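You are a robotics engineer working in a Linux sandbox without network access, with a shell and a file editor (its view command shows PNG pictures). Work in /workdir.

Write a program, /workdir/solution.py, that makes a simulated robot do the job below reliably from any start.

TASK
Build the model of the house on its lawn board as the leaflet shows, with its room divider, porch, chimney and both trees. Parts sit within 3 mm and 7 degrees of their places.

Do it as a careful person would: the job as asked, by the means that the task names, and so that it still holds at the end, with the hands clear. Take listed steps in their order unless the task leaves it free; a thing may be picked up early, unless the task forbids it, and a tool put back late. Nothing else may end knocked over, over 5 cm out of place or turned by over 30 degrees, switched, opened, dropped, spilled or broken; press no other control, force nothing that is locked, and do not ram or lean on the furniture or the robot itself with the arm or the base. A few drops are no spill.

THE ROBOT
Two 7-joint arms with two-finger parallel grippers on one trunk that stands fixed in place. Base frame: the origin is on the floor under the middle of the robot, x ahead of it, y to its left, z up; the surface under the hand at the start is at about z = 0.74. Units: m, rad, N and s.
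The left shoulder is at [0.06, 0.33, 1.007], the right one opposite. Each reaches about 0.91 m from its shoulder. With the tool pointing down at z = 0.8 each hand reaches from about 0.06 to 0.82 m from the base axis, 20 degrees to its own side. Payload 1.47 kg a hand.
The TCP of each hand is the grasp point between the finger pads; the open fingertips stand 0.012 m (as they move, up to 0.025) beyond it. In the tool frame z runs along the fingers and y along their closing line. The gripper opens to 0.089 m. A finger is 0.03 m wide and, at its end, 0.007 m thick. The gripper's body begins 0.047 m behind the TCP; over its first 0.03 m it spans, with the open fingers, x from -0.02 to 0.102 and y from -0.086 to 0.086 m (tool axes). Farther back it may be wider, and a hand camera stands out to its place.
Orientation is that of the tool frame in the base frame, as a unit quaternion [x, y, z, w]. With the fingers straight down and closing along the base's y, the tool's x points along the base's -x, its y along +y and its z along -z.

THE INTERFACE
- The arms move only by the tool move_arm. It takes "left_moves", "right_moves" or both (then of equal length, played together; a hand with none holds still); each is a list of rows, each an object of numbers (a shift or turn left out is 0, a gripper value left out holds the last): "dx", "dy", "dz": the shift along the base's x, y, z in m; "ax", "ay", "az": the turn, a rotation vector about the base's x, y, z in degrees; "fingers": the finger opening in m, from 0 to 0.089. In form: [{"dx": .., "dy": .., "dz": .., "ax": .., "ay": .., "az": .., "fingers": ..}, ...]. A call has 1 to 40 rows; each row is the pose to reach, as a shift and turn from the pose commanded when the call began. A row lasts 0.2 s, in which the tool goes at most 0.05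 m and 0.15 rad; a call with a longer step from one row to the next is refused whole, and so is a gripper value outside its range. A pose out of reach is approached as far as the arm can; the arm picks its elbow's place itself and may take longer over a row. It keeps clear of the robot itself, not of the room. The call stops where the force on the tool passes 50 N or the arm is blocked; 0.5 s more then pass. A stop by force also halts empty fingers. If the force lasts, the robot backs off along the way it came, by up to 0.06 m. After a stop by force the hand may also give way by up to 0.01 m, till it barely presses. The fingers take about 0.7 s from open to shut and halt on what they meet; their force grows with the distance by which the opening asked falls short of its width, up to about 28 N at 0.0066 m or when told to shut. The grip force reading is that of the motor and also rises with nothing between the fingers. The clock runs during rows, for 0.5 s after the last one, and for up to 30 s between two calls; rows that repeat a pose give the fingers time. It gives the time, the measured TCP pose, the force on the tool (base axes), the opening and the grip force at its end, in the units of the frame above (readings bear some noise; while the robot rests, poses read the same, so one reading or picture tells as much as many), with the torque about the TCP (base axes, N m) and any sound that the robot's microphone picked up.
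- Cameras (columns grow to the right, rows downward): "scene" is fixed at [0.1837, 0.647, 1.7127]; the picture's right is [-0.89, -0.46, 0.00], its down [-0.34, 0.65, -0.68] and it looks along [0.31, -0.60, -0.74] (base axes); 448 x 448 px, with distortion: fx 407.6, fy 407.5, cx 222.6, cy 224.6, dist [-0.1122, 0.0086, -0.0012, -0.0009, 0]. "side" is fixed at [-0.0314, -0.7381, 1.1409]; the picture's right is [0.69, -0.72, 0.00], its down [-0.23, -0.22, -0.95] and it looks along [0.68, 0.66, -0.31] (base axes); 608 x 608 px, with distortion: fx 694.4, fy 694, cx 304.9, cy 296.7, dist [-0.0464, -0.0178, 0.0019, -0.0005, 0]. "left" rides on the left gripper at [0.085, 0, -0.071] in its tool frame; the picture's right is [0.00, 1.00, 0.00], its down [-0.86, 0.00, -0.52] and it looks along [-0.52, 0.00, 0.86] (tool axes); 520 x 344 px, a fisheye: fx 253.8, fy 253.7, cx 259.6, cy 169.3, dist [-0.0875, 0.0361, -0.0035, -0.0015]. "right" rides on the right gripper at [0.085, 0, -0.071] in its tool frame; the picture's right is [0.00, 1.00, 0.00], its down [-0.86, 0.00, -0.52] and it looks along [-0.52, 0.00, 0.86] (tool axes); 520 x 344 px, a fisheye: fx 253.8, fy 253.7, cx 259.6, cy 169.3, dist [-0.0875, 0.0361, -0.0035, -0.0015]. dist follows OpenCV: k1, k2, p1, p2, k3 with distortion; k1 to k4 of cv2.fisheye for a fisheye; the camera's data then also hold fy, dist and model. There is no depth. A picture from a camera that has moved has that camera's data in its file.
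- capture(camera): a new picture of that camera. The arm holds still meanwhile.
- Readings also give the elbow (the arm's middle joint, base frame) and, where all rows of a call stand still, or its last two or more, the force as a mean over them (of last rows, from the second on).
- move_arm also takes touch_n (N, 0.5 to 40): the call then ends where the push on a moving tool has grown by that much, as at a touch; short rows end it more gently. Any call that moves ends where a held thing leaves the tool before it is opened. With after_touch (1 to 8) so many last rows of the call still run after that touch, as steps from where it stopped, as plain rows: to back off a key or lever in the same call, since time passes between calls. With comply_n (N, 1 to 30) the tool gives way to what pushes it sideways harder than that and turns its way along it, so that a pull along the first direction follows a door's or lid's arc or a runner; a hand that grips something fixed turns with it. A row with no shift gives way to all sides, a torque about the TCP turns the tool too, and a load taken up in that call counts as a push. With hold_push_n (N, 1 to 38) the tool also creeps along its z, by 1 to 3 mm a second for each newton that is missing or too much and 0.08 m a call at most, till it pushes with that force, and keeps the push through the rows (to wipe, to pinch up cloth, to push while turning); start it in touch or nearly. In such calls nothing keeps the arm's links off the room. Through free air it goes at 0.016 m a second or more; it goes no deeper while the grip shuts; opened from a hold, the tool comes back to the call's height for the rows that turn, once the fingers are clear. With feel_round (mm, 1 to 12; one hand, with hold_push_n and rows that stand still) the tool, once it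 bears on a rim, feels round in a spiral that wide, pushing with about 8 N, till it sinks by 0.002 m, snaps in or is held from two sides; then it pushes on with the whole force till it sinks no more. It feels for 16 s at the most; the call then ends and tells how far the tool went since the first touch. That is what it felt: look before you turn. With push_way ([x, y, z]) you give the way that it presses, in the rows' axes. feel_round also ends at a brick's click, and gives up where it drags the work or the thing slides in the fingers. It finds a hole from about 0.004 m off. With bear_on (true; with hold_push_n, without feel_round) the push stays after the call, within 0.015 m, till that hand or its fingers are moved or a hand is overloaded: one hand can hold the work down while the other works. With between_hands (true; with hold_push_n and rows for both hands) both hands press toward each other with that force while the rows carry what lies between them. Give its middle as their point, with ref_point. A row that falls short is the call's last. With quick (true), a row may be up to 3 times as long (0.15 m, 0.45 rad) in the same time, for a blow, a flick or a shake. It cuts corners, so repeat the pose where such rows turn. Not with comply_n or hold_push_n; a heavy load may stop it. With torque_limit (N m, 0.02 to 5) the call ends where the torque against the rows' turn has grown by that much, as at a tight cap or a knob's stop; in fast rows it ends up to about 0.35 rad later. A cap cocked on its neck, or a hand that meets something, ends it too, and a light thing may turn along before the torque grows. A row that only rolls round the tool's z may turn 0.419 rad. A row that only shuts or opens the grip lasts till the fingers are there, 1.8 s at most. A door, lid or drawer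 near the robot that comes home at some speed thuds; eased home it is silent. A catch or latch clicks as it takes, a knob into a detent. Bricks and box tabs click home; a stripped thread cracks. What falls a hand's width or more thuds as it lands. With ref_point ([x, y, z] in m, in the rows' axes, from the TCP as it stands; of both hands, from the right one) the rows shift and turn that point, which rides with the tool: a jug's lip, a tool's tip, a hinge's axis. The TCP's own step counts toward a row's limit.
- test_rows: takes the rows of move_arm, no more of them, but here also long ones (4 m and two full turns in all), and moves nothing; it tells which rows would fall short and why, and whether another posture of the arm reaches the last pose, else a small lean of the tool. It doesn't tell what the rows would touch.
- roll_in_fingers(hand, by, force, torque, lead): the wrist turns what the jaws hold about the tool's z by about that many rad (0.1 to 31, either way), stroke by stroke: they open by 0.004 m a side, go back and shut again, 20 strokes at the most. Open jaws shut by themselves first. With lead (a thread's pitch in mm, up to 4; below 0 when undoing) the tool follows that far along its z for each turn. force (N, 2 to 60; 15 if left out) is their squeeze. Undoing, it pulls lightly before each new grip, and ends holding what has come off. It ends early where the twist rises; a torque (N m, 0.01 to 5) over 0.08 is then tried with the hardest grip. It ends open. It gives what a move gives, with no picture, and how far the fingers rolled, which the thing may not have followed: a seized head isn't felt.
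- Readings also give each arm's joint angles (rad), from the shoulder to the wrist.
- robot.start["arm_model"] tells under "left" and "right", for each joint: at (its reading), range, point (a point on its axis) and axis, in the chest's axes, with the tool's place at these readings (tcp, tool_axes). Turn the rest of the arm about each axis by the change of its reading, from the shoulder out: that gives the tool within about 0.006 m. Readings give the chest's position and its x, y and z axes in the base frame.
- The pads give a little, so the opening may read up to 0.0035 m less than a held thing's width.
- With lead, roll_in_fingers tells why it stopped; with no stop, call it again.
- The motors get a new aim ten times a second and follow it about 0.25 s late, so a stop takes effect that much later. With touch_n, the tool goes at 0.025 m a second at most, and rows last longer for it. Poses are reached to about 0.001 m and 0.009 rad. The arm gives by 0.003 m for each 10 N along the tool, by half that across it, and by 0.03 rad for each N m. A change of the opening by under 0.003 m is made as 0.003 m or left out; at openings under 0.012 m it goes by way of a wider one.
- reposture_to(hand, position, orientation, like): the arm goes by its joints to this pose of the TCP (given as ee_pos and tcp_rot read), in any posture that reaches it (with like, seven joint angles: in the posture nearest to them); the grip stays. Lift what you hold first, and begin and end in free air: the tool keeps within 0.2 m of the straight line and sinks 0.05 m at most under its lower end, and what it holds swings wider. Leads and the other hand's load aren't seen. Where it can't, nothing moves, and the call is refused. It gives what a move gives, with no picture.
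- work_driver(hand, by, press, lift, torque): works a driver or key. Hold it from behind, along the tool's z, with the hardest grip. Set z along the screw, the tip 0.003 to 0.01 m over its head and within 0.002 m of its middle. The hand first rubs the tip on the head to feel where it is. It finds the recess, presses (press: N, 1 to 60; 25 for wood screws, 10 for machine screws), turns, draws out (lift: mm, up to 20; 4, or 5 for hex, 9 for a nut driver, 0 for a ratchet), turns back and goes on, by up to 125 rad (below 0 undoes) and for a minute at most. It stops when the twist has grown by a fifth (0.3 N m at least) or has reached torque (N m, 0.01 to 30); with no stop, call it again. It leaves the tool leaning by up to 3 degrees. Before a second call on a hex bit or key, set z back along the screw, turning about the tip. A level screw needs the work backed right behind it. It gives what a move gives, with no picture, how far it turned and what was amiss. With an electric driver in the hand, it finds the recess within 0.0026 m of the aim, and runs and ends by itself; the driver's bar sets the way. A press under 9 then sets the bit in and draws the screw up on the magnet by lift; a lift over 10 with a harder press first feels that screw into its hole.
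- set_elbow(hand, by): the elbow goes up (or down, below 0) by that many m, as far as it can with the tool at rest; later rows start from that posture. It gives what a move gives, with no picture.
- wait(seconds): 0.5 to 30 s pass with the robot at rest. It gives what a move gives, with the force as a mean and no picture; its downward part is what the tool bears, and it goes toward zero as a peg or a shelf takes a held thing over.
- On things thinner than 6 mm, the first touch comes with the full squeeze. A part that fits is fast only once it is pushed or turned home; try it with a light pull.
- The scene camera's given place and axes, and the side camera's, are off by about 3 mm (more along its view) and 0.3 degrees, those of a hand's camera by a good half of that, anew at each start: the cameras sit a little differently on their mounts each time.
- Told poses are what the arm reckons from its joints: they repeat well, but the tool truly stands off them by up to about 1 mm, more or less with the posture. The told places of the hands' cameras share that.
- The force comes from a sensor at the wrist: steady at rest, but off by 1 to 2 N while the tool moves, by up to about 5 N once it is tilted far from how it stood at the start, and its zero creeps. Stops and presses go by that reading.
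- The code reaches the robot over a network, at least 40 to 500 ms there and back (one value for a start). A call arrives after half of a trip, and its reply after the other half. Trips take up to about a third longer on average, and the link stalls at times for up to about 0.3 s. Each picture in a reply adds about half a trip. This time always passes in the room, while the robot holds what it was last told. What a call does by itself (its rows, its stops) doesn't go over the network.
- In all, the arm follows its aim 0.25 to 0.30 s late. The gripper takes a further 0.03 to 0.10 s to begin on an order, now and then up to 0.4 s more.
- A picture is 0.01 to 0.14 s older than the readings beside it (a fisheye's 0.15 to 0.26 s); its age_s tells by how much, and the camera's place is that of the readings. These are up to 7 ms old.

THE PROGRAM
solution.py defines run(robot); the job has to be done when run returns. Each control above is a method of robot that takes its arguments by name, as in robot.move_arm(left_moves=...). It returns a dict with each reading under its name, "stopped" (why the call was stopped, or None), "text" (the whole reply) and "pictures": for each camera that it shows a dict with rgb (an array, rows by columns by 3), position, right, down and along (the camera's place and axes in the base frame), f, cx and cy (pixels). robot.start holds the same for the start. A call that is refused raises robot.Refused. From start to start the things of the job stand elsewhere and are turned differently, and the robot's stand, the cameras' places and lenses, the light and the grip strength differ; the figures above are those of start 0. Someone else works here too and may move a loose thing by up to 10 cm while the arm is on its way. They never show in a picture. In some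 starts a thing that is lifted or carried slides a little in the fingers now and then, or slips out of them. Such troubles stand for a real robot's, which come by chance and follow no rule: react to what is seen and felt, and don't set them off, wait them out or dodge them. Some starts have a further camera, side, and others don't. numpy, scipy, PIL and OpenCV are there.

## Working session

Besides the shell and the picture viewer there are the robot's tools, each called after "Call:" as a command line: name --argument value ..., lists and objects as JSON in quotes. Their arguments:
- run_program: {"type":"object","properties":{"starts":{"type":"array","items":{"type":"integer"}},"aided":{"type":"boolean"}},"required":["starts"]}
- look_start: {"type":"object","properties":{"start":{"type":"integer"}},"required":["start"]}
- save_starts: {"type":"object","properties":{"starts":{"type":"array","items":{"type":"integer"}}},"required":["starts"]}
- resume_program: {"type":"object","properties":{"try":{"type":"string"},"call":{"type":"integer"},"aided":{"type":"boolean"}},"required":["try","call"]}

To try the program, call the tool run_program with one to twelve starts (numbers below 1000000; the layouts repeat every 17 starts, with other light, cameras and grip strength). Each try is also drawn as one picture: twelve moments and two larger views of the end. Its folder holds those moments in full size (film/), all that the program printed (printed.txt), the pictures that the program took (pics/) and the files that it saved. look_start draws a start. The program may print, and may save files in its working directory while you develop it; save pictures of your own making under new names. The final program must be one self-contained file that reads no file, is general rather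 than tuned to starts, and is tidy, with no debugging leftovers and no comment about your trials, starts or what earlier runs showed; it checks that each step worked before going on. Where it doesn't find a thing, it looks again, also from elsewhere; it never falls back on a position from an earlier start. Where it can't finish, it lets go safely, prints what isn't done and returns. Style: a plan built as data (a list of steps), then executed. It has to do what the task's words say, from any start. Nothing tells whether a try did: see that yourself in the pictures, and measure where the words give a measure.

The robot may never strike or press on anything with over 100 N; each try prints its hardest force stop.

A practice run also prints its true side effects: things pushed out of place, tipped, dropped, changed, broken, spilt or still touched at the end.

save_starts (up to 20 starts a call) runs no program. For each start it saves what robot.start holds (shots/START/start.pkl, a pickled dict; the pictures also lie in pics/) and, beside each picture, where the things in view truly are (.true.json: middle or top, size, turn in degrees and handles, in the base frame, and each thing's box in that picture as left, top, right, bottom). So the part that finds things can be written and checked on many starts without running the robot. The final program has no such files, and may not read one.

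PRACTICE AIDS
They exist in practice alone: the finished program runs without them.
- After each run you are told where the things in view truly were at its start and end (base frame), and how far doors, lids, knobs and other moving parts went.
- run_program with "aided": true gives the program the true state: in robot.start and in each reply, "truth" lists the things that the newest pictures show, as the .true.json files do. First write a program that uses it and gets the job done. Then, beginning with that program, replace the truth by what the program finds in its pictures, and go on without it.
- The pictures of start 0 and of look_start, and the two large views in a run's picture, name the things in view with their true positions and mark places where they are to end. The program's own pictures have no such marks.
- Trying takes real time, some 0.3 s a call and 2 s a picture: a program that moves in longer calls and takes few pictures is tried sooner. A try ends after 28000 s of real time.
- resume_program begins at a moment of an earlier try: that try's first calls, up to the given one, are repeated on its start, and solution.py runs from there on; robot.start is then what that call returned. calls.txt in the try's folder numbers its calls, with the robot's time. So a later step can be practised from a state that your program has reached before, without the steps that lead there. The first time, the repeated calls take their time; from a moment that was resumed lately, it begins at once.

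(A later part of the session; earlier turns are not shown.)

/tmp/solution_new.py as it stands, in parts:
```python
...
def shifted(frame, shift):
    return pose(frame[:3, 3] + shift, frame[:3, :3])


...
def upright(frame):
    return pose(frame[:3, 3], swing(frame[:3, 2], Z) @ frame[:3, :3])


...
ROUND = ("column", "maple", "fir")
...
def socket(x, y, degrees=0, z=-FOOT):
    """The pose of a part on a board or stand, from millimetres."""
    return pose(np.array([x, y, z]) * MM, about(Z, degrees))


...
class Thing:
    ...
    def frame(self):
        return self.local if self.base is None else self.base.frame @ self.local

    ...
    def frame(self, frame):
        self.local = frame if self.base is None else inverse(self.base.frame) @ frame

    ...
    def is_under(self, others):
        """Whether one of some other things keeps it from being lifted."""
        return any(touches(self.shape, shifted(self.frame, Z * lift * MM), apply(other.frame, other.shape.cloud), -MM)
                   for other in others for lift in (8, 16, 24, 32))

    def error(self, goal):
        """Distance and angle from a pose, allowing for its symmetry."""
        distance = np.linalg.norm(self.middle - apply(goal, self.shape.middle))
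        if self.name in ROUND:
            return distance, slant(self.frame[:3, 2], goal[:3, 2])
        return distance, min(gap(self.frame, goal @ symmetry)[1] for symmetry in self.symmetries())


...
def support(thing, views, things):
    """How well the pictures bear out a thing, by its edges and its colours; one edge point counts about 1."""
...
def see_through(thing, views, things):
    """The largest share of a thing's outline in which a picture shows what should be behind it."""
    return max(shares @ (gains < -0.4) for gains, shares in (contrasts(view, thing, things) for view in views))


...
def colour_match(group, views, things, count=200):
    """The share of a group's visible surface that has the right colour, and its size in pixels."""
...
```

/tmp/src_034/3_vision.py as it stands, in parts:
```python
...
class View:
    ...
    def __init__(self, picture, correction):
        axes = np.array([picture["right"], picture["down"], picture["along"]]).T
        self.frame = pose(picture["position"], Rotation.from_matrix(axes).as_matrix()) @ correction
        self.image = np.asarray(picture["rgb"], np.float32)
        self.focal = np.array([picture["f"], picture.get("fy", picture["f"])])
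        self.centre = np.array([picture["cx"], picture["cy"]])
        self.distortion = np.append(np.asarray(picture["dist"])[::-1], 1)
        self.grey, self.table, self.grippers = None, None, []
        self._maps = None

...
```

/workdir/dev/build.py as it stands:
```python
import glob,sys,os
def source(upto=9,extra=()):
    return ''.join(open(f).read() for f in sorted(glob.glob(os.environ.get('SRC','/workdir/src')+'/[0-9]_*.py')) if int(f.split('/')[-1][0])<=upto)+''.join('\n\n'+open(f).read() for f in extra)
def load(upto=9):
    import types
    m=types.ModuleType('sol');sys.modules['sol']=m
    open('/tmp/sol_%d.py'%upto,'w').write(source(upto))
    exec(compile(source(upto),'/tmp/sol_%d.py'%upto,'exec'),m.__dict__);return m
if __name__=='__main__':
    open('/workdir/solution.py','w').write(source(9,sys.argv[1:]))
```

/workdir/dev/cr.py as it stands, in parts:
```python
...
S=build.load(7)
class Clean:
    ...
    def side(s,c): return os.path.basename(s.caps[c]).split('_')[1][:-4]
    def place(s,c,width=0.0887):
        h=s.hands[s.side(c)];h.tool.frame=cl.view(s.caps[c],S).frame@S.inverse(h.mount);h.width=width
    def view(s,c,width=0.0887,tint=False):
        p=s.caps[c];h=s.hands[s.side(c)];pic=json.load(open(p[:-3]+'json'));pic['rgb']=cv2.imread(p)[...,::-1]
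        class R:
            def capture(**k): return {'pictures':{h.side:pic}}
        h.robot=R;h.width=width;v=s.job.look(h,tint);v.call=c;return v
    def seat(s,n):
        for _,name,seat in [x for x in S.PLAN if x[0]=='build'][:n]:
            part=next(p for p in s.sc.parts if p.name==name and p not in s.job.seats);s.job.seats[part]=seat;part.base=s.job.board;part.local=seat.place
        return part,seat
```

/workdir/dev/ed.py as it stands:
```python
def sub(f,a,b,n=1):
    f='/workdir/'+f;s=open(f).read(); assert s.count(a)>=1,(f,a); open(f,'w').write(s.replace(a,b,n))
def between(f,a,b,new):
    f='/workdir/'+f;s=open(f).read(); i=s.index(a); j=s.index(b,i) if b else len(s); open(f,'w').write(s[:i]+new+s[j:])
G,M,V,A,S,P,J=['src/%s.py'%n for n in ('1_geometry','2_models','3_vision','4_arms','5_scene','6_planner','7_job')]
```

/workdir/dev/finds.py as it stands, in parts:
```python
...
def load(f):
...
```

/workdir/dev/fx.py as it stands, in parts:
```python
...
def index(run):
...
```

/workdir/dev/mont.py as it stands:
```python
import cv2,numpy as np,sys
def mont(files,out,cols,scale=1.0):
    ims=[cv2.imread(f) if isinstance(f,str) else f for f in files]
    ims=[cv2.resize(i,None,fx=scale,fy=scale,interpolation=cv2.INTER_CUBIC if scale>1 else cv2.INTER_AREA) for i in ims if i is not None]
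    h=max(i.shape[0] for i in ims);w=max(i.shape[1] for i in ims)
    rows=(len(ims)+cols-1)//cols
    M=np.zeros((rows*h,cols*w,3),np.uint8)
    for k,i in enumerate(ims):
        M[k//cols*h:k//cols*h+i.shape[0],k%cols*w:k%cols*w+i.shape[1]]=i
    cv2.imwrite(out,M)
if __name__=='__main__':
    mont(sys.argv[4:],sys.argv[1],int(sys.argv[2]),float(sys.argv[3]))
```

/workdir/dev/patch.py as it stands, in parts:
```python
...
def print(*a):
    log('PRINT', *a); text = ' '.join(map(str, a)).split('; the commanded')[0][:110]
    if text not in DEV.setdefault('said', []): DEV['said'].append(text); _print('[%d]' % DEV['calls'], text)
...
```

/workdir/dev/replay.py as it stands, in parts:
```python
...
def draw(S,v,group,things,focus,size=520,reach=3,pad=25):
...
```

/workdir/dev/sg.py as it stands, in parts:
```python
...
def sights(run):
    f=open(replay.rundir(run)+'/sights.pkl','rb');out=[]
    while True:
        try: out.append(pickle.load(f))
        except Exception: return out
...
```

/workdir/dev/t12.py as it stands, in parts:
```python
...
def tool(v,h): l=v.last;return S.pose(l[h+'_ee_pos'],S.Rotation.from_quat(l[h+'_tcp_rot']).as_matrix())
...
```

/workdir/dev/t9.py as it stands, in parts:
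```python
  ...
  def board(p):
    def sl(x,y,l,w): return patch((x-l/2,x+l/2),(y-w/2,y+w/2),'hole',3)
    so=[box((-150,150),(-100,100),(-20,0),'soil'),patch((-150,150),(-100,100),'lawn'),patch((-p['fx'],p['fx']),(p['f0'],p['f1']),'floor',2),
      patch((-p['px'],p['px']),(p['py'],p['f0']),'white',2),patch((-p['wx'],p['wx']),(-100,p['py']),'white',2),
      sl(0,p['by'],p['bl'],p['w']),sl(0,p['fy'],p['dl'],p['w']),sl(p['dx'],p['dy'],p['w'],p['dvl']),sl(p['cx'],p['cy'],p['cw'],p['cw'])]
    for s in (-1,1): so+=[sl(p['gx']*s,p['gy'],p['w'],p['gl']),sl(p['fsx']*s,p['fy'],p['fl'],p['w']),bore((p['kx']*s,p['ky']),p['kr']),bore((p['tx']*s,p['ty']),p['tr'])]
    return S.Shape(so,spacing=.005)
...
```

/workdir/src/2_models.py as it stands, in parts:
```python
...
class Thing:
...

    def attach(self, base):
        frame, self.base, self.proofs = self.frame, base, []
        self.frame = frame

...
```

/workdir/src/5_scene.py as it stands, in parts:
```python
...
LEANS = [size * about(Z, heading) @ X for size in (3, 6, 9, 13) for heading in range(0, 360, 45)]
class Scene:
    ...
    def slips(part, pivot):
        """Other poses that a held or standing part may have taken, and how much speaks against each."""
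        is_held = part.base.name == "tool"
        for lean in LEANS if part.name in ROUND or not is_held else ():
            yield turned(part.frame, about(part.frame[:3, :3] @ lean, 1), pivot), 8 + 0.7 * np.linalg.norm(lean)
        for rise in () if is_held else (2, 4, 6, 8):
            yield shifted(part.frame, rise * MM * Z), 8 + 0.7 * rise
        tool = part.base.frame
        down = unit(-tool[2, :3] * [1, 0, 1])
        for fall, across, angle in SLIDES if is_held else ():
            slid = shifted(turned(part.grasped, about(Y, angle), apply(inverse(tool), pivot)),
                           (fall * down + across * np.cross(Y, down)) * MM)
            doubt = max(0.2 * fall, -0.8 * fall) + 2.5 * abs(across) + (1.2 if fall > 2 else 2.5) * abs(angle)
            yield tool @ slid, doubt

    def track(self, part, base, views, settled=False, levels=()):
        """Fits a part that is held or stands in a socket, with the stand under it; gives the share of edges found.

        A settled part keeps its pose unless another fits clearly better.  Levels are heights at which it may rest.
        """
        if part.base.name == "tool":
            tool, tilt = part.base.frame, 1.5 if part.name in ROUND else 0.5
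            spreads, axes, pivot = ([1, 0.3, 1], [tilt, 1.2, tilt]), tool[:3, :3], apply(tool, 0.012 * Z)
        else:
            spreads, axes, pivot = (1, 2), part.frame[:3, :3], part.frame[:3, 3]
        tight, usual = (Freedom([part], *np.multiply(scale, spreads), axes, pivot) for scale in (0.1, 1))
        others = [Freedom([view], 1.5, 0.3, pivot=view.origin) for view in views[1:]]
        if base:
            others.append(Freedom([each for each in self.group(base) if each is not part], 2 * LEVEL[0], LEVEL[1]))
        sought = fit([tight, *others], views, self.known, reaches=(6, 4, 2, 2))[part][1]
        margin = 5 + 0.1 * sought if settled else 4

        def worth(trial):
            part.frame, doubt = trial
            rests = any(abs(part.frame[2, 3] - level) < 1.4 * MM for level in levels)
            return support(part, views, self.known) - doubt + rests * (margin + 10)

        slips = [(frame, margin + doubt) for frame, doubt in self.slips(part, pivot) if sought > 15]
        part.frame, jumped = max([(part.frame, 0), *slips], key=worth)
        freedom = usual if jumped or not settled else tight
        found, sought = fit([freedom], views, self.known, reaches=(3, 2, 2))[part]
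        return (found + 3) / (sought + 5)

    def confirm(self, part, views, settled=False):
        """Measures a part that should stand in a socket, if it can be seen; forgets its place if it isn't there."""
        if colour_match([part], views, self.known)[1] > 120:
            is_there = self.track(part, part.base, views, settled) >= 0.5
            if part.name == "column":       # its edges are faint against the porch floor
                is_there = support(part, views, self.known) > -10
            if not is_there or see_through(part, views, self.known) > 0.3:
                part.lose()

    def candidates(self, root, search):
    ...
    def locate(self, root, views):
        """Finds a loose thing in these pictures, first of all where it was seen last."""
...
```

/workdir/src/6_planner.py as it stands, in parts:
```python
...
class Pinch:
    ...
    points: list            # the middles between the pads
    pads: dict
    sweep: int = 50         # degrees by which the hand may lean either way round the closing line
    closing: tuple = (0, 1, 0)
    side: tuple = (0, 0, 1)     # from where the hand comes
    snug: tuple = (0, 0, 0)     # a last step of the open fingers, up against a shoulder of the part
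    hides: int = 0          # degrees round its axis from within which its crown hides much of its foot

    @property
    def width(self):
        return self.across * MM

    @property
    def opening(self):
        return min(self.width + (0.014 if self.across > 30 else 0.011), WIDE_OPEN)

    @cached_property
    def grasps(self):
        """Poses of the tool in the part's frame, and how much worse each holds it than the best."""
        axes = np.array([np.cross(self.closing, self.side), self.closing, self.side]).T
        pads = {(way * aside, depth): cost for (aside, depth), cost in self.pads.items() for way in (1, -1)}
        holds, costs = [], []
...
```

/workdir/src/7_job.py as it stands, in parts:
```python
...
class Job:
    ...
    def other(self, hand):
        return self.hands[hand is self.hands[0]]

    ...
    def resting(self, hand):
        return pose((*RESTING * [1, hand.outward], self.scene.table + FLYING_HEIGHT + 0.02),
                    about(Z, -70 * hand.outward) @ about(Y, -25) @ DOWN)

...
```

View /workdir/view/a.png

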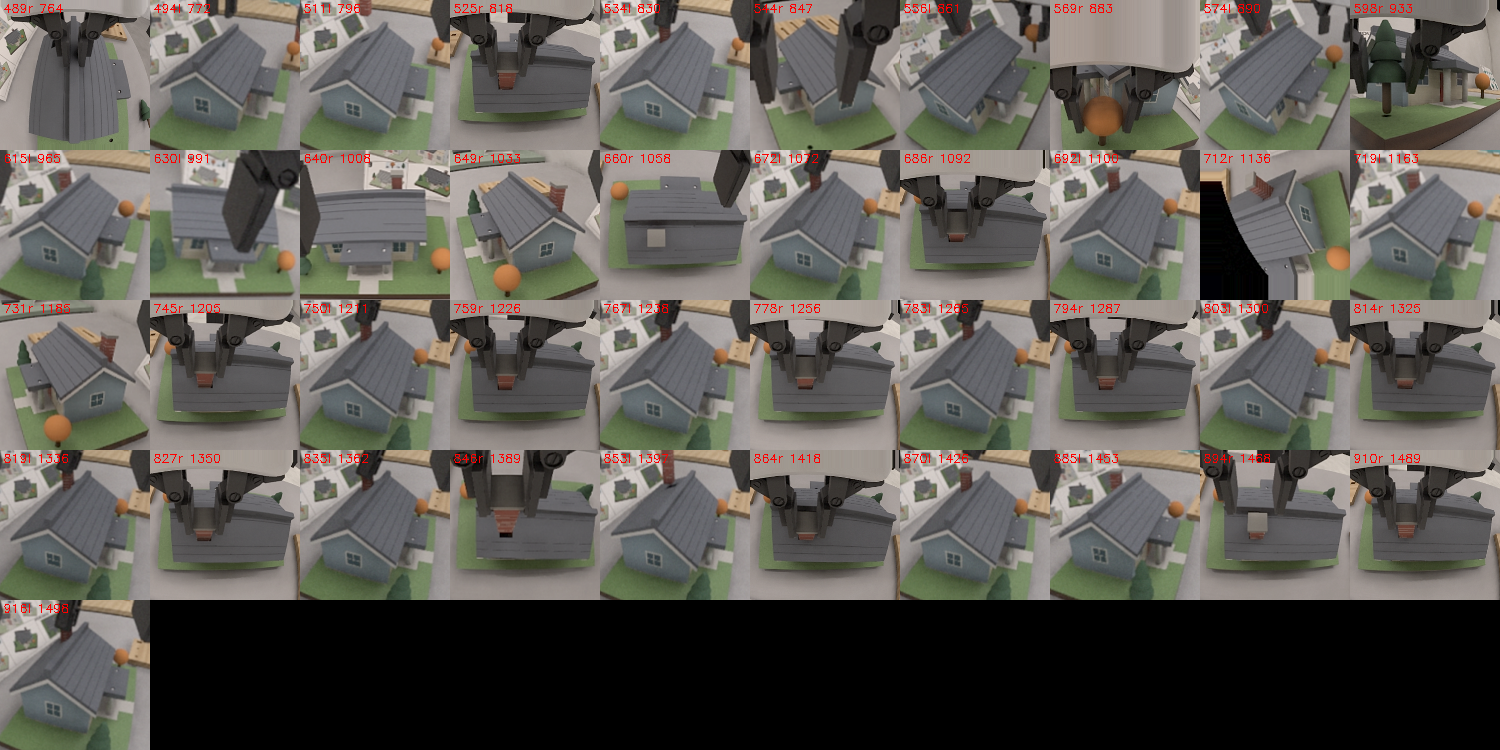

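```bash
cd /workdir/dev; export OMP_NUM_THREADS=1 OPENBLAS_NUM_THREADS=1; awk '$1>=600 && $1<=745' ../runs/035_start173/calls.txt | awk '{printf "%s %s %s| ", $1,$2,substr($4,1,4)} END {print ""}' | fold -w 220; cat > x.py <<'EOF'
from cr import *
import sys,time,replay
from mont import mont
np.set_printoptions(precision=1,suppress=True,linewidth=200)
c=Clean('35.173');sc=c.sc;j=c.job
c.seat(13);ch=next(p for p in sc.parts if p.name=='chimney');ims=[]
caps=[k for k in sorted(c.caps) if 610<k<625][:2];print(caps)
for pair in (caps,(645,649),(719,723),(727,731)):
    if not all(k in c.caps for k in pair): print('skip',pair);continue
    for p,s in j.seats.items(): p.base,p.local=j.board,s.place
    vs=[]
    for k in pair:
        o=j.other(c.hands[c.side(k)]);o.tool.frame=j.resting(o);vs.append(c.view(k))
    print(pair,sc.locate(j.board,vs),j.board.middle/S.MM)
    parts=list(j.seats)
    for part in [part for k, part in enumerate(parts) if not part.is_under(parts[k + 1:])]:
        size=S.colour_match([part], vs, sc.known)
        share=sc.track(part,j.board,vs,True);st=S.see_through(part,vs,sc.known)
        print('  ',part.name,'size',np.round(size,2),'share %.2f through %.2f'%(share,st),'err',np.array(part.error(j.board.frame@j.seats[part].place))*[1000,1],(part.local-j.seats[part].place)[:3,3]/S.MM)
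    ims+=[replay.draw(S,v,[ch],sc.known,ch,300,pad=20) for v in vs]
mont(ims,'/workdir/view/a.png',4)
EOF
timeout 200 python3 x.py
```

```text
600 939.9 move| 601 941.0 move| 602 942.0 move| 603 943.0 move| 604 946.1 move| 605 946.2 capt| 606 946.3 capt| 607 952.3 move| 608 953.9 move| 609 954.0 capt| 610 954.1 capt| 611 958.2 move| 612 961.5 repo| 613 963.3 mo
ve| 614 965.1 repo| 615 965.2 capt| 616 966.2 move| 617 968.1 repo| 618 970.7 repo| 619 970.8 capt| 620 977.0 move| 621 979.0 repo| 622 983.9 repo| 623 984.9 move| 624 985.0 capt| 625 986.8 move| 626 986.9 capt| 627 989.
1 move| 628 989.1 capt| 629 991.0 move| 630 991.0 capt| 631 995.9 repo| 632 1000.8 repo| 633 1001.8 move| 634 1001.8 capt| 635 1003.9 move| 636 1003.9 capt| 637 1006.0 move| 638 1006.1 capt| 639 1008.1 move| 640 1008.1 c
apt| 641 1022.4 repo| 642 1022.5 capt| 643 1025.2 repo| 644 1027.2 repo| 645 1027.3 capt| 646 1028.4 move| 647 1030.4 repo| 648 1033.0 repo| 649 1033.1 capt| 650 1038.8 move| 651 1040.7 repo| 652 1043.6 repo| 653 1043.6 
capt| 654 1045.5 move| 655 1047.5 repo| 656 1050.1 repo| 657 1050.2 capt| 658 1056.2 move| 659 1058.3 repo| 660 1058.4 capt| 661 1060.0 move| 662 1060.1 capt| 663 1060.3 test| 664 1061.3 move| 665 1063.5 move| 666 1064.9
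 move| 667 1066.2 move| 668 1067.3 move| 669 1067.4 test| 670 1071.4 move| 671 1071.5 capt| 672 1071.6 capt| 673 1075.7 move| 674 1076.7 move| 675 1077.7 move| 676 1078.7 move| 677 1079.7 move| 678 1079.8 capt| 679 1079.
9 capt| 680 1084.3 move| 681 1085.4 move| 682 1086.4 move| 683 1087.4 move| 684 1090.1 move| 685 1092.1 move| 686 1092.2 capt| 687 1092.3 capt| 688 1097.4 move| 689 1099.0 move| 690 1099.8 move| 691 1099.9 capt| 692 1100
.0 capt| 693 1103.2 move| 694 1104.6 move| 695 1105.6 move| 696 1107.9 repo| 697 1109.1 move| 698 1115.3 repo| 699 1116.3 move| 700 1116.3 capt| 701 1118.2 move| 702 1118.3 capt| 703 1120.5 move| 704 1120.5 capt| 705 112
3.2 move| 706 1123.2 capt| 707 1128.0 repo| 708 1133.0 repo| 709 1134.0 move| 710 1134.0 capt| 711 1136.0 move| 712 1136.1 capt| 713 1138.1 move| 714 1138.2 capt| 715 1140.1 move| 716 1140.1 capt| 717 1159.7 repo| 718 11
62.6 repo| 719 1162.6 capt| 720 1164.5 move| 721 1166.5 repo| 722 1169.1 repo| 723 1169.2 capt| 724 1175.0 move| 725 1176.8 repo| 726 1179.0 repo| 727 1179.1 capt| 728 1180.1 move| 729 1182.2 repo| 730 1184.8 repo| 731 1
184.8 capt| 732 1190.8 move| 733 1193.0 repo| 734 1193.1 capt| 735 1194.9 move| 736 1194.9 capt| 737 1195.1 test| 738 1196.1 move| 739 1198.3 move| 740 1199.5 move| 741 1200.8 move| 742 1202.0 move| 743 1202.0 test| 744 
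1205.0 move| 745 1205.1 capt| 
[615, 619]
[615, 619] True [629.9 -50.6 751.6]
   chimney size [  0.4 662.4] share 0.26 through 0.02 err [0.8 0. ] [-0.7 -0.2  0.4]
   maple size [   0.8 1318.5] share 0.97 through 0.01 err [0.3 0.1] [ 0.   0.2 -0.3]
   fir size [   0.6 1355.3] share 0.69 through 0.28 err [0.3 0. ] [-0.2 -0.1  0.2]
(645, 649) True [630.1 -51.  752. ]
   chimney size [  0.4 665.9] share 0.64 through 0.05 err [11.9  9.7] [-0.9 -0.4  1.3]
   maple size [   0.8 1330.8] share 0.96 through 0.01 err [0.6 0.1] [ 0.1  0.5 -0.3]
   fir size [   0.8 1349.9] share 0.88 through 0.01 err [0.3 0. ] [-0.3 -0.1  0.2]
(719, 723) True [630.4 -49.4 750.3]
   chimney size [  0.4 660.4] share 0.65 through 0.05 err [12.2 10.1] [-0.4 -0.   1.4]
   maple size [   0.8 1325.4] share 0.96 through 0.01 err [0.4 0.1] [ 0.1  0.1 -0.3]
   fir size [   0.8 1340.6] share 0.90 through 0.01 err [0.1 0. ] [-0.1 -0.   0. ]
(727, 731) True [630.4 -50.1 751.1]
   chimney size [  0.4 663.3] share 0.63 through 0.00 err [2.5 2.6] [ 0.1 -0.5  0.3]
   maple size [   0.8 1325.2] share 0.95 through 0.01 err [0.3 0.1] [-0.  -0.2 -0.2]
   fir size [   0.8 1354.3] share 0.91 through 0.01 err [0.1 0. ] [-0.1  0.   0. ]
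```

View /workdir/view/a.png

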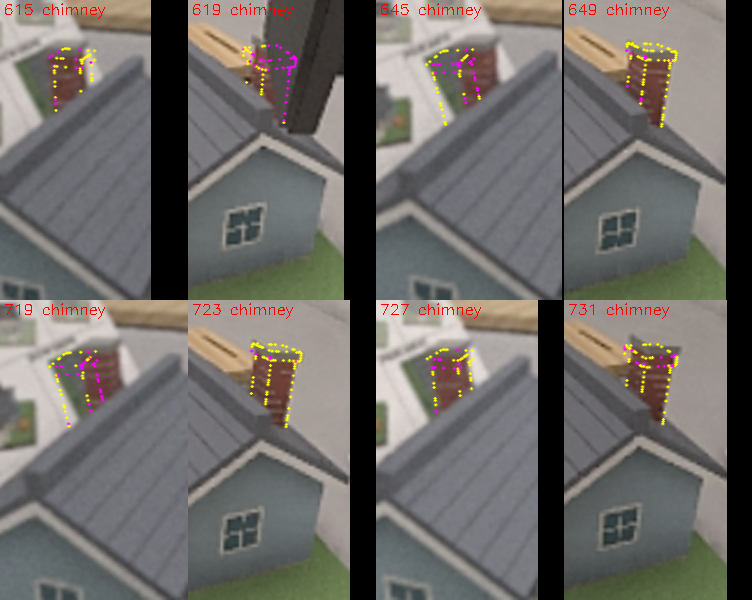

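```bash
cd /workdir/dev; export OMP_NUM_THREADS=1 OPENBLAS_NUM_THREADS=1
python3 - <<'EOF'
from ed import *
sub(M,'''    def attach(self, base):''','''    @property
    def is_guided(self):
        """Whether the hole in the roof keeps it upright."""
        return self.name == "chimney" and self.base.name == "board"

    def attach(self, base):''')
sub(S,"for lean in LEANS if part.name in ROUND or not is_held else ():","for lean in LEANS if part.name in ROUND or not (is_held or part.is_guided) else ():")
sub(S,"spreads, axes, pivot = (1, 2), part.frame[:3, :3], part.frame[:3, 3]","spreads, axes, pivot = (1, 0.4 if part.is_guided else 2), part.frame[:3, :3], part.frame[:3, 3]")
sub(S,"""                is_there = support(part, views, self.known) > -10
""","""                is_there = support(part, views, self.known) > -10
            elif part.is_guided:        # and the chimney's are lost among those of the leaflet behind it
                is_there = is_there or colour_match([part], views, self.known)[0] > 0.25
""")
EOF
cat > x.py <<'EOF'
from cr import *
import sys,time,replay
np.set_printoptions(precision=1,suppress=True,linewidth=200)
run=sys.argv[1];c=Clean(run);sc=c.sc;j=c.job
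c.seat(13);ch=next(p for p in sc.parts if p.name=='chimney')
for pair,settled in eval(sys.argv[2]):
    for p,s in j.seats.items(): p.base,p.local=j.board,s.place
    vs=[]
    for k in pair:
        o=j.other(c.hands[c.side(k)]);o.tool.frame=j.resting(o)
        if not settled: c.place(pair[0],0.033);c.place(pair[1])
        vs.append(c.view(k,0.033 if not settled and k==pair[0] else 0.0887))
    ok=sc.locate(j.board,vs);cm=S.colour_match([ch], vs, sc.known)
    sc.confirm(ch,vs,settled)
    print(run,pair,ok,np.round(cm,2),'LOST' if ch.local is None else np.array(ch.error(j.board.frame@j.seats[ch].place))*[1000,1],flush=True)
EOF
awk '$1>=505 && $1<=545' ../runs/035_start173/calls.txt | awk '{printf "%s %s %s| ", $1,$2,substr($4,1,4)} END {print ""}' | fold -w 220;  awk '$1>=860' ../runs/035_start173/calls.txt | awk '{printf "%s %s %s| ", $1,$2,substr($4,1,4)} END {print ""}' | fold -w 220
timeout 200 python3 x.py 35.173 "[((615,619),1),((645,649),1),((719,723),1),((727,731),1),((691,692),0),((494,496),1),((511,515),1)][:5]"
```

```text
505 787.5 move| 506 789.1 move| 507 792.5 move| 508 792.6 test| 509 795.9 move| 510 795.9 capt| 511 796.1 capt| 512 799.9 move| 513 800.9 move| 514 801.9 move| 515 802.9 move| 516 805.3 move| 517 805.4 capt| 518 805.5 ca
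pt| 519 809.6 move| 520 810.6 move| 521 811.7 move| 522 812.7 move| 523 815.5 move| 524 818.1 move| 525 818.2 capt| 526 818.3 capt| 527 822.5 move| 528 823.5 move| 529 824.5 move| 530 825.5 move| 531 828.1 move| 532 830.
3 move| 533 830.3 capt| 534 830.4 capt| 535 835.4 move| 536 837.0 move| 537 837.9 move| 538 837.9 capt| 539 838.0 capt| 540 840.9 move| 541 843.1 repo| 542 844.4 move| 543 846.9 repo| 544 847.0 capt| 545 849.5 move| 
860 1412.7 move| 861 1413.7 move| 862 1416.7 move| 863 1418.3 move| 864 1418.4 capt| 865 1418.5 capt| 866 1423.5 move| 867 1425.1 move| 868 1425.9 move| 869 1426.0 capt| 870 1426.1 capt| 871 1429.3 move| 872 1430.7 move|
 873 1431.8 move| 874 1434.1 repo| 875 1435.1 move| 876 1436.8 repo| 877 1436.8 capt| 878 1437.9 move| 879 1439.7 repo| 880 1442.3 repo| 881 1442.4 capt| 882 1447.8 move| 883 1449.8 repo| 884 1452.6 repo| 885 1452.7 capt
| 886 1454.5 move| 887 1456.6 repo| 888 1458.4 repo| 889 1458.5 capt| 890 1463.2 move| 891 1465.6 repo| 892 1465.7 capt| 893 1467.7 move| 894 1467.8 capt| 895 1469.0 test| 896 1470.0 move| 897 1472.4 move| 898 1473.4 mov
e| 899 1474.6 move| 900 1476.0 move| 901 1477.2 move| 902 1477.3 test| 903 1481.1 move| 904 1481.1 capt| 905 1481.2 capt| 906 1485.6 move| 907 1486.6 move| 908 1487.6 move| 909 1488.6 move| 910 1488.7 capt| 911 1488.8 ca
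pt| 912 1493.1 move| 913 1494.1 move| 914 1497.5 move| 915 1497.6 capt| 916 1497.7 capt| 917 1502.2 move| 918 1503.8 move| 919 1503.9 capt| 920 1504.0 capt| 921 1507.3 move| 922 1508.7 move| 923 1509.8 move| 924 1512.8 r
epo| 925 1513.9 move| 926 1516.2 repo| 
35.173 (615, 619) True [  0.4 662.4] [0.9 0. ]
35.173 (645, 649) True [  0.4 665.9] [0.7 0.1]
35.173 (719, 723) True [  0.4 660.4] [0.  0.1]
35.173 (727, 731) True [  0.4 663.3] [0.5 0.1]
35.173 (691, 692) True [   0.7 1910. ] [5.  0.6]
```

```bash
cd /workdir/dev; export OMP_NUM_THREADS=1 OPENBLAS_NUM_THREADS=1; cat > chreg.py <<'EOF'
import glob,pickle,sys,time,numpy as np,fx,os,replay
from finds import S,err
np.set_printoptions(precision=1,suppress=True,linewidth=200)
t0=time.time();n=0;E=[]
for d in sorted(glob.glob('/workdir/runs/0[12]*/sights.pkl')):
    name=d.split('/')[-2];run='%d.%s'%(int(name[:3]),name.split('start')[1])
    if int(name[:3])<19 or int(name[:3])>21: continue
    if time.time()-t0>120: print('cut',run);break
    f=open(d,'rb')
    while True:
        try: r=pickle.load(f)
        except Exception: break
        if fx.NAMES[r['part']]!='chimney' or r['tool'] is not None or r['base']!=0: continue
        r=dict(r,bounds=np.array([(0.2,-0.7),(0.95,0.7)]),views=[dict(v,truth=r['truth']) for v in r['views']])
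        r,sc,part,views,truth=fx.get(run,r);board=sc.stands['board']
        sc.confirm(part,views,r['settled'])
        e=(99,99) if part.local is None else np.array(part.error(board.frame@S.socket(50,53)))*[1000,1];E.append(e)
        if e[0]>2 or e[1]>3: print(run,views[-1].call,r['settled'],e,truth and truth[0]['centre'],flush=True)
print(len(E),np.median(E,axis=0),np.max(E,axis=0))
EOF
(timeout 200 python3 chreg.py > /tmp/a.txt 2>&1 &  timeout 200 python3 x.py 35.173 "[((538,539),0),((691,692),0),((869,870),0),((919,920),0),((877,881),1),((885,889),1)]" > /tmp/b.txt 2>&1; wait); cat /tmp/a.txt /tmp/b.txt; D=0.5 python3 cl.py 35.173 825 1510 0.682 -0.10 0.87 0.04 left
```

```text
Traceback (most recent call last):
  File "/workdir/dev/chreg.py", line 16, in <module>
    sc.confirm(part,views,r['settled'])
                          ~^^^^^^^^^^^
KeyError: 'settled'
35.173 (538, 539) True [   0.7 2072.5] [2.6 0.3]
35.173 (691, 692) True [   0.7 1908.7] [5.  0.6]
35.173 (869, 870) True [   0.5 1920.3] [6.8 0.4]
35.173 (919, 920) True [   0.7 2134.8] [0.9 0.4]
35.173 (877, 881) True [  0.3 642.3] [0.4 0.1]
35.173 (885, 889) True [  0.3 663.1] [0.6 0.1]
48
```

View /workdir/view/a.png

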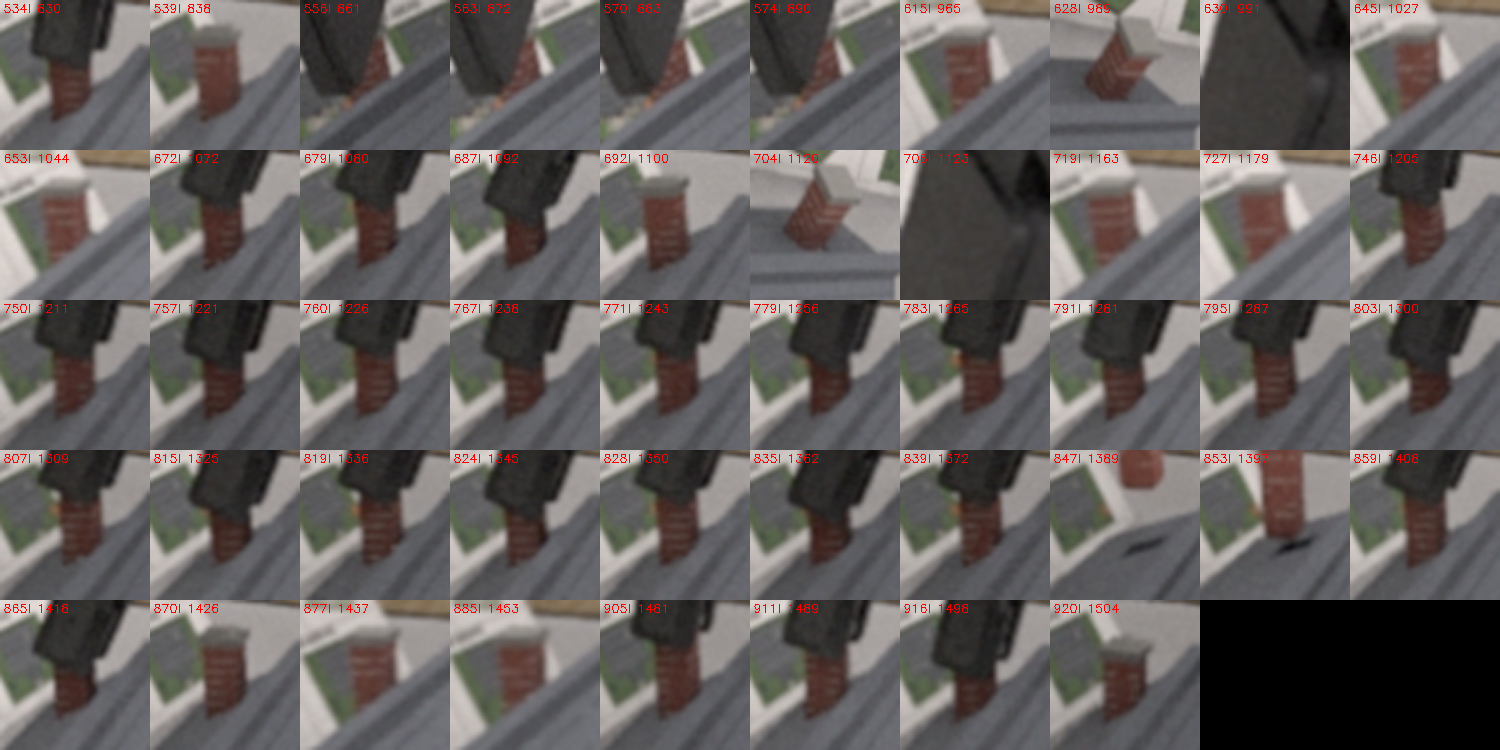

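```bash
cd /workdir/dev; export OMP_NUM_THREADS=1 OPENBLAS_NUM_THREADS=1; grep -n "^def support" -B22 -A14 ../src/3_vision.py; grep -n '"chimney"' -A2 ../src/2_models.py | head -20; cat > x.py <<'EOF'
from cr import *
import sys,time,replay
from mont import mont
np.set_printoptions(precision=1,suppress=True,linewidth=200)
run=sys.argv[1];c=Clean(run);sc=c.sc;j=c.job
c.seat(13);ch=next(p for p in sc.parts if p.name=='chimney');cases=[]
for pair,settled in eval(sys.argv[2]):
    for p,s in j.seats.items(): p.base,p.local=j.board,s.place
    vs=[]
    for k in pair:
        o=j.other(c.hands[c.side(k)]);o.tool.frame=j.resting(o)
        if not settled: c.place(pair[0],0.033);c.place(pair[1])
        vs.append(c.view(k,0.033 if not settled and k==pair[0] else 0.0887))
    ok=sc.locate(j.board,vs)
    cases.append((pair,settled,vs,[(t.local,sc.everything.index(t.base) if t.base else None) for t in sc.everything],sc.table))
    for v in vs: v._maps=None
    f=ch.frame;out=[]
    for rise in range(-2,13,2):
        ch.frame=S.shifted(f,rise*S.MM*S.Z);out.append([S.support(ch,[v],sc.known) for v in vs])
    print(pair,j.board.middle/S.MM,np.array(out).T.round(0).tolist(),flush=True)
import copyreg
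pickle.dump([(p,s,[{k:x for k,x in v.__dict__.items() if k!='grippers'}|{'hands':[(g.name,g.frame) for g in v.grippers]} for v in vs],t,tb) for p,s,vs,t,tb in cases],open('/tmp/ch173.pkl','wb'))
EOF
sed -i "s/r\['settled'\]/r.get('settled',len(r['views'])>1 and False)/g" chreg.py
(timeout 200 python3 chreg.py > /tmp/a.txt 2>&1 &  timeout 200 python3 x.py 35.173 "[((538,539),0),((691,692),0),((869,870),0),((919,920),0),((615,619),1),((645,649),1),((719,723),1),((727,731),1),((877,881),1),((885,889),1)]" > /tmp/b.txt 2>&1; wait); cat /tmp/a.txt /tmp/b.txt
```

```text
230-            for freedom, share in zip(freedoms, change.reshape(-1, 6)):
231-                frame = freedom.moved(frame, share) if member in freedom.members else frame
232-            member.frame = frame
233-    agree = distinct & (np.abs(offsets - slopes @ step) < 1.3) & (worth > 0.15)
234-    owners = np.repeat([movers.index(thing) for _, thing in pairs], [len(edges[0]) for edges in found])
235-    return {thing: np.array([agree[owners == k].sum(), distinct[owners == k].sum()]) for k, thing in enumerate(movers)}
236-
237-
238-def contrasts(view, thing, things, count=400):
239-    """For spots all over what can be seen of a thing: by how much its colour fits the picture better than that of
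240-    what is behind it, from -1 to 1, and what share of its outline each stands for."""
241-    shape, frame = thing.shape, thing.frame
242-    sight = apply(frame, shape.points[:count]) - view.origin
243-    shares = -np.sum(unit(sight) * (shape.normals[:count] @ frame[:3, :3].T), axis=1)
244-    sight, kinds, shares = (each[shares > 0] for each in (sight, shape.point_colours[:count], shares))
245-    depth, behind, _ = view.cast(unit(sight), [other for other in things if other is not thing])
246-    pixels = view.project(view.origin + sight)
247-    colours = view.colours(pixels[None])[0]
248-    seen = view.shows(pixels) & (depth > np.linalg.norm(sight, axis=1) - 0.5 * MM)
249-    return view.likeness(colours, kinds, 1.2) - view.likeness(colours, behind, 1.2), seen * shares / shares.sum()
250-
251-
252:def support(thing, views, things):
253-    """How well the pictures bear out a thing, by its edges and its colours; one edge point counts about 1."""
254-    total = 0
255-    for view in views:
256-        offsets, worth, distinct = find_edges(view, thing, things, 2, shade=1.2)[2:]
257-        total += distinct @ (2 * worth * np.exp(-offsets ** 2 / 2) - 0.6)
258-        total += 100 * np.dot(*contrasts(view, thing, things))
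259-    return total
260-
261-
262-def see_through(thing, views, things):
263-    """The largest share of a thing's outline in which a picture shows what should be behind it."""
264-    return max(shares @ (gains < -0.4) for gains, shares in (contrasts(view, thing, things) for view in views))
265-
266-
115:        "chimney": Shape([tab(0, 17.7, 17.7, "brick", 132), box((-11, 11), (-11, 11), (130.5, 136), "stone")]),
116-        "maple": Shape([post(4, 28, "bark"), lathe(ball, "orange", sides=24)], spacing=2 * MM),
117-        "fir": Shape([post(4, 28, "bark")] + [lathe(tier, "needles") for tier in tiers], spacing=2 * MM),
--
123:TURNS_ALIKE = {"roof": 1, "chimney": 4, **dict.fromkeys(ROUND, 24)}
124-
125-# The ways in which a part can lie on a level surface: turns away from upright.
126:LYING = {"gable": [(X, 90), (Y, 90), (Y, 147)], "column": [(Y, 90)], "chimney": [(Y, 89)],
127-         "canopy": [(Y, 90), (X, 90)], "fir": [(Y, 101), (Y, 64)], "maple": [(Y, 70)],
128-         "roof": [(X, 145), (X, -145), (X, 180)]}
--
140:               ("chimney", socket(56, 28))],
141-}
142-TREE_SOCKETS = [socket(-56, 28), socket(0, 28)]
--
175:        return self.name == "chimney" and self.base.name == "board"
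176-
177-    def attach(self, base):
20.119 843 True [2.  0.6] [0.683, -0.05, 0.82]
20.124 743 True [2.2 0.7] [0.717, 0.0, 0.82]
21.126 633 False [7.2 0.2] [0.683, -0.001, 0.829]
21.126 644 True [7.  1.5] [0.683, -0.001, 0.829]
21.126 650 False [8. 2.] [0.683, -0.001, 0.829]
21.133 955 True [3.1 0.7] [0.776, 0.0, 0.82]
21.137 680 True [2.4 0.5] [0.718, 0.05, 0.82]
52 [0.8 0.2] [8. 2.]
(538, 539) [629.7 -49.5 751.9] [[3.0, 9.0, 2.0, -1.0, -16.0, -24.0, -23.0, -25.0], [-9.0, -9.0, -11.0, -7.0, -2.0, -4.0, -10.0, -14.0]]
(691, 692) [630.4 -49.9 751.4] [[-7.0, -11.0, -15.0, -18.0, -14.0, -17.0, -18.0, -12.0], [-11.0, -9.0, -10.0, -7.0, -2.0, -4.0, -9.0, -12.0]]
(869, 870) [630.1 -50.2 751. ] [[-22.0, -22.0, -22.0, -19.0, -19.0, -18.0, -18.0, -9.0], [11.0, 12.0, 15.0, 20.0, 34.0, 36.0, 27.0, 24.0]]
(919, 920) [629.4 -49.6 751.5] [[37.0, 49.0, 58.0, 42.0, 25.0, 20.0, 5.0, -8.0], [20.0, 23.0, 13.0, 15.0, 8.0, -0.0, -2.0, -5.0]]
(615, 619) [629.9 -50.6 751.7] [[-0.0, 2.0, 2.0, 3.0, 9.0, 10.0, 2.0, 0.0], [-13.0, -13.0, -12.0, -11.0, -13.0, -11.0, -11.0, -13.0]]
(645, 649) [630.1 -51.  752. ] [[-5.0, -2.0, -0.0, -3.0, 3.0, 10.0, 3.0, -2.0], [2.0, 7.0, 10.0, 11.0, 17.0, 21.0, 17.0, 18.0]]
(719, 723) [630.4 -49.4 750.4] [[-4.0, -3.0, -3.0, -1.0, 5.0, 5.0, -4.0, -7.0], [-7.0, -5.0, -3.0, -2.0, -0.0, 2.0, -1.0, 3.0]]
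(727, 731) [630.4 -50.1 751.1] [[-5.0, -3.0, -0.0, -4.0, -1.0, 6.0, 1.0, -2.0], [-2.0, 1.0, 2.0, 4.0, 6.0, 9.0, 8.0, 10.0]]
(877, 881) [629.8 -49.8 750.8] [[6.0, 9.0, 9.0, 16.0, 26.0, 27.0, 17.0, 19.0], [-15.0, -16.0, -16.0, -15.0, -15.0, -15.0, -19.0, -19.0]]
(885, 889) [630.1 -49.3 751.2] [[6.0, 8.0, 11.0, 19.0, 30.0, 27.0, 17.0, 22.0], [-12.0, -16.0, -14.0, -13.0, -12.0, -13.0, -12.0, -15.0]]
```

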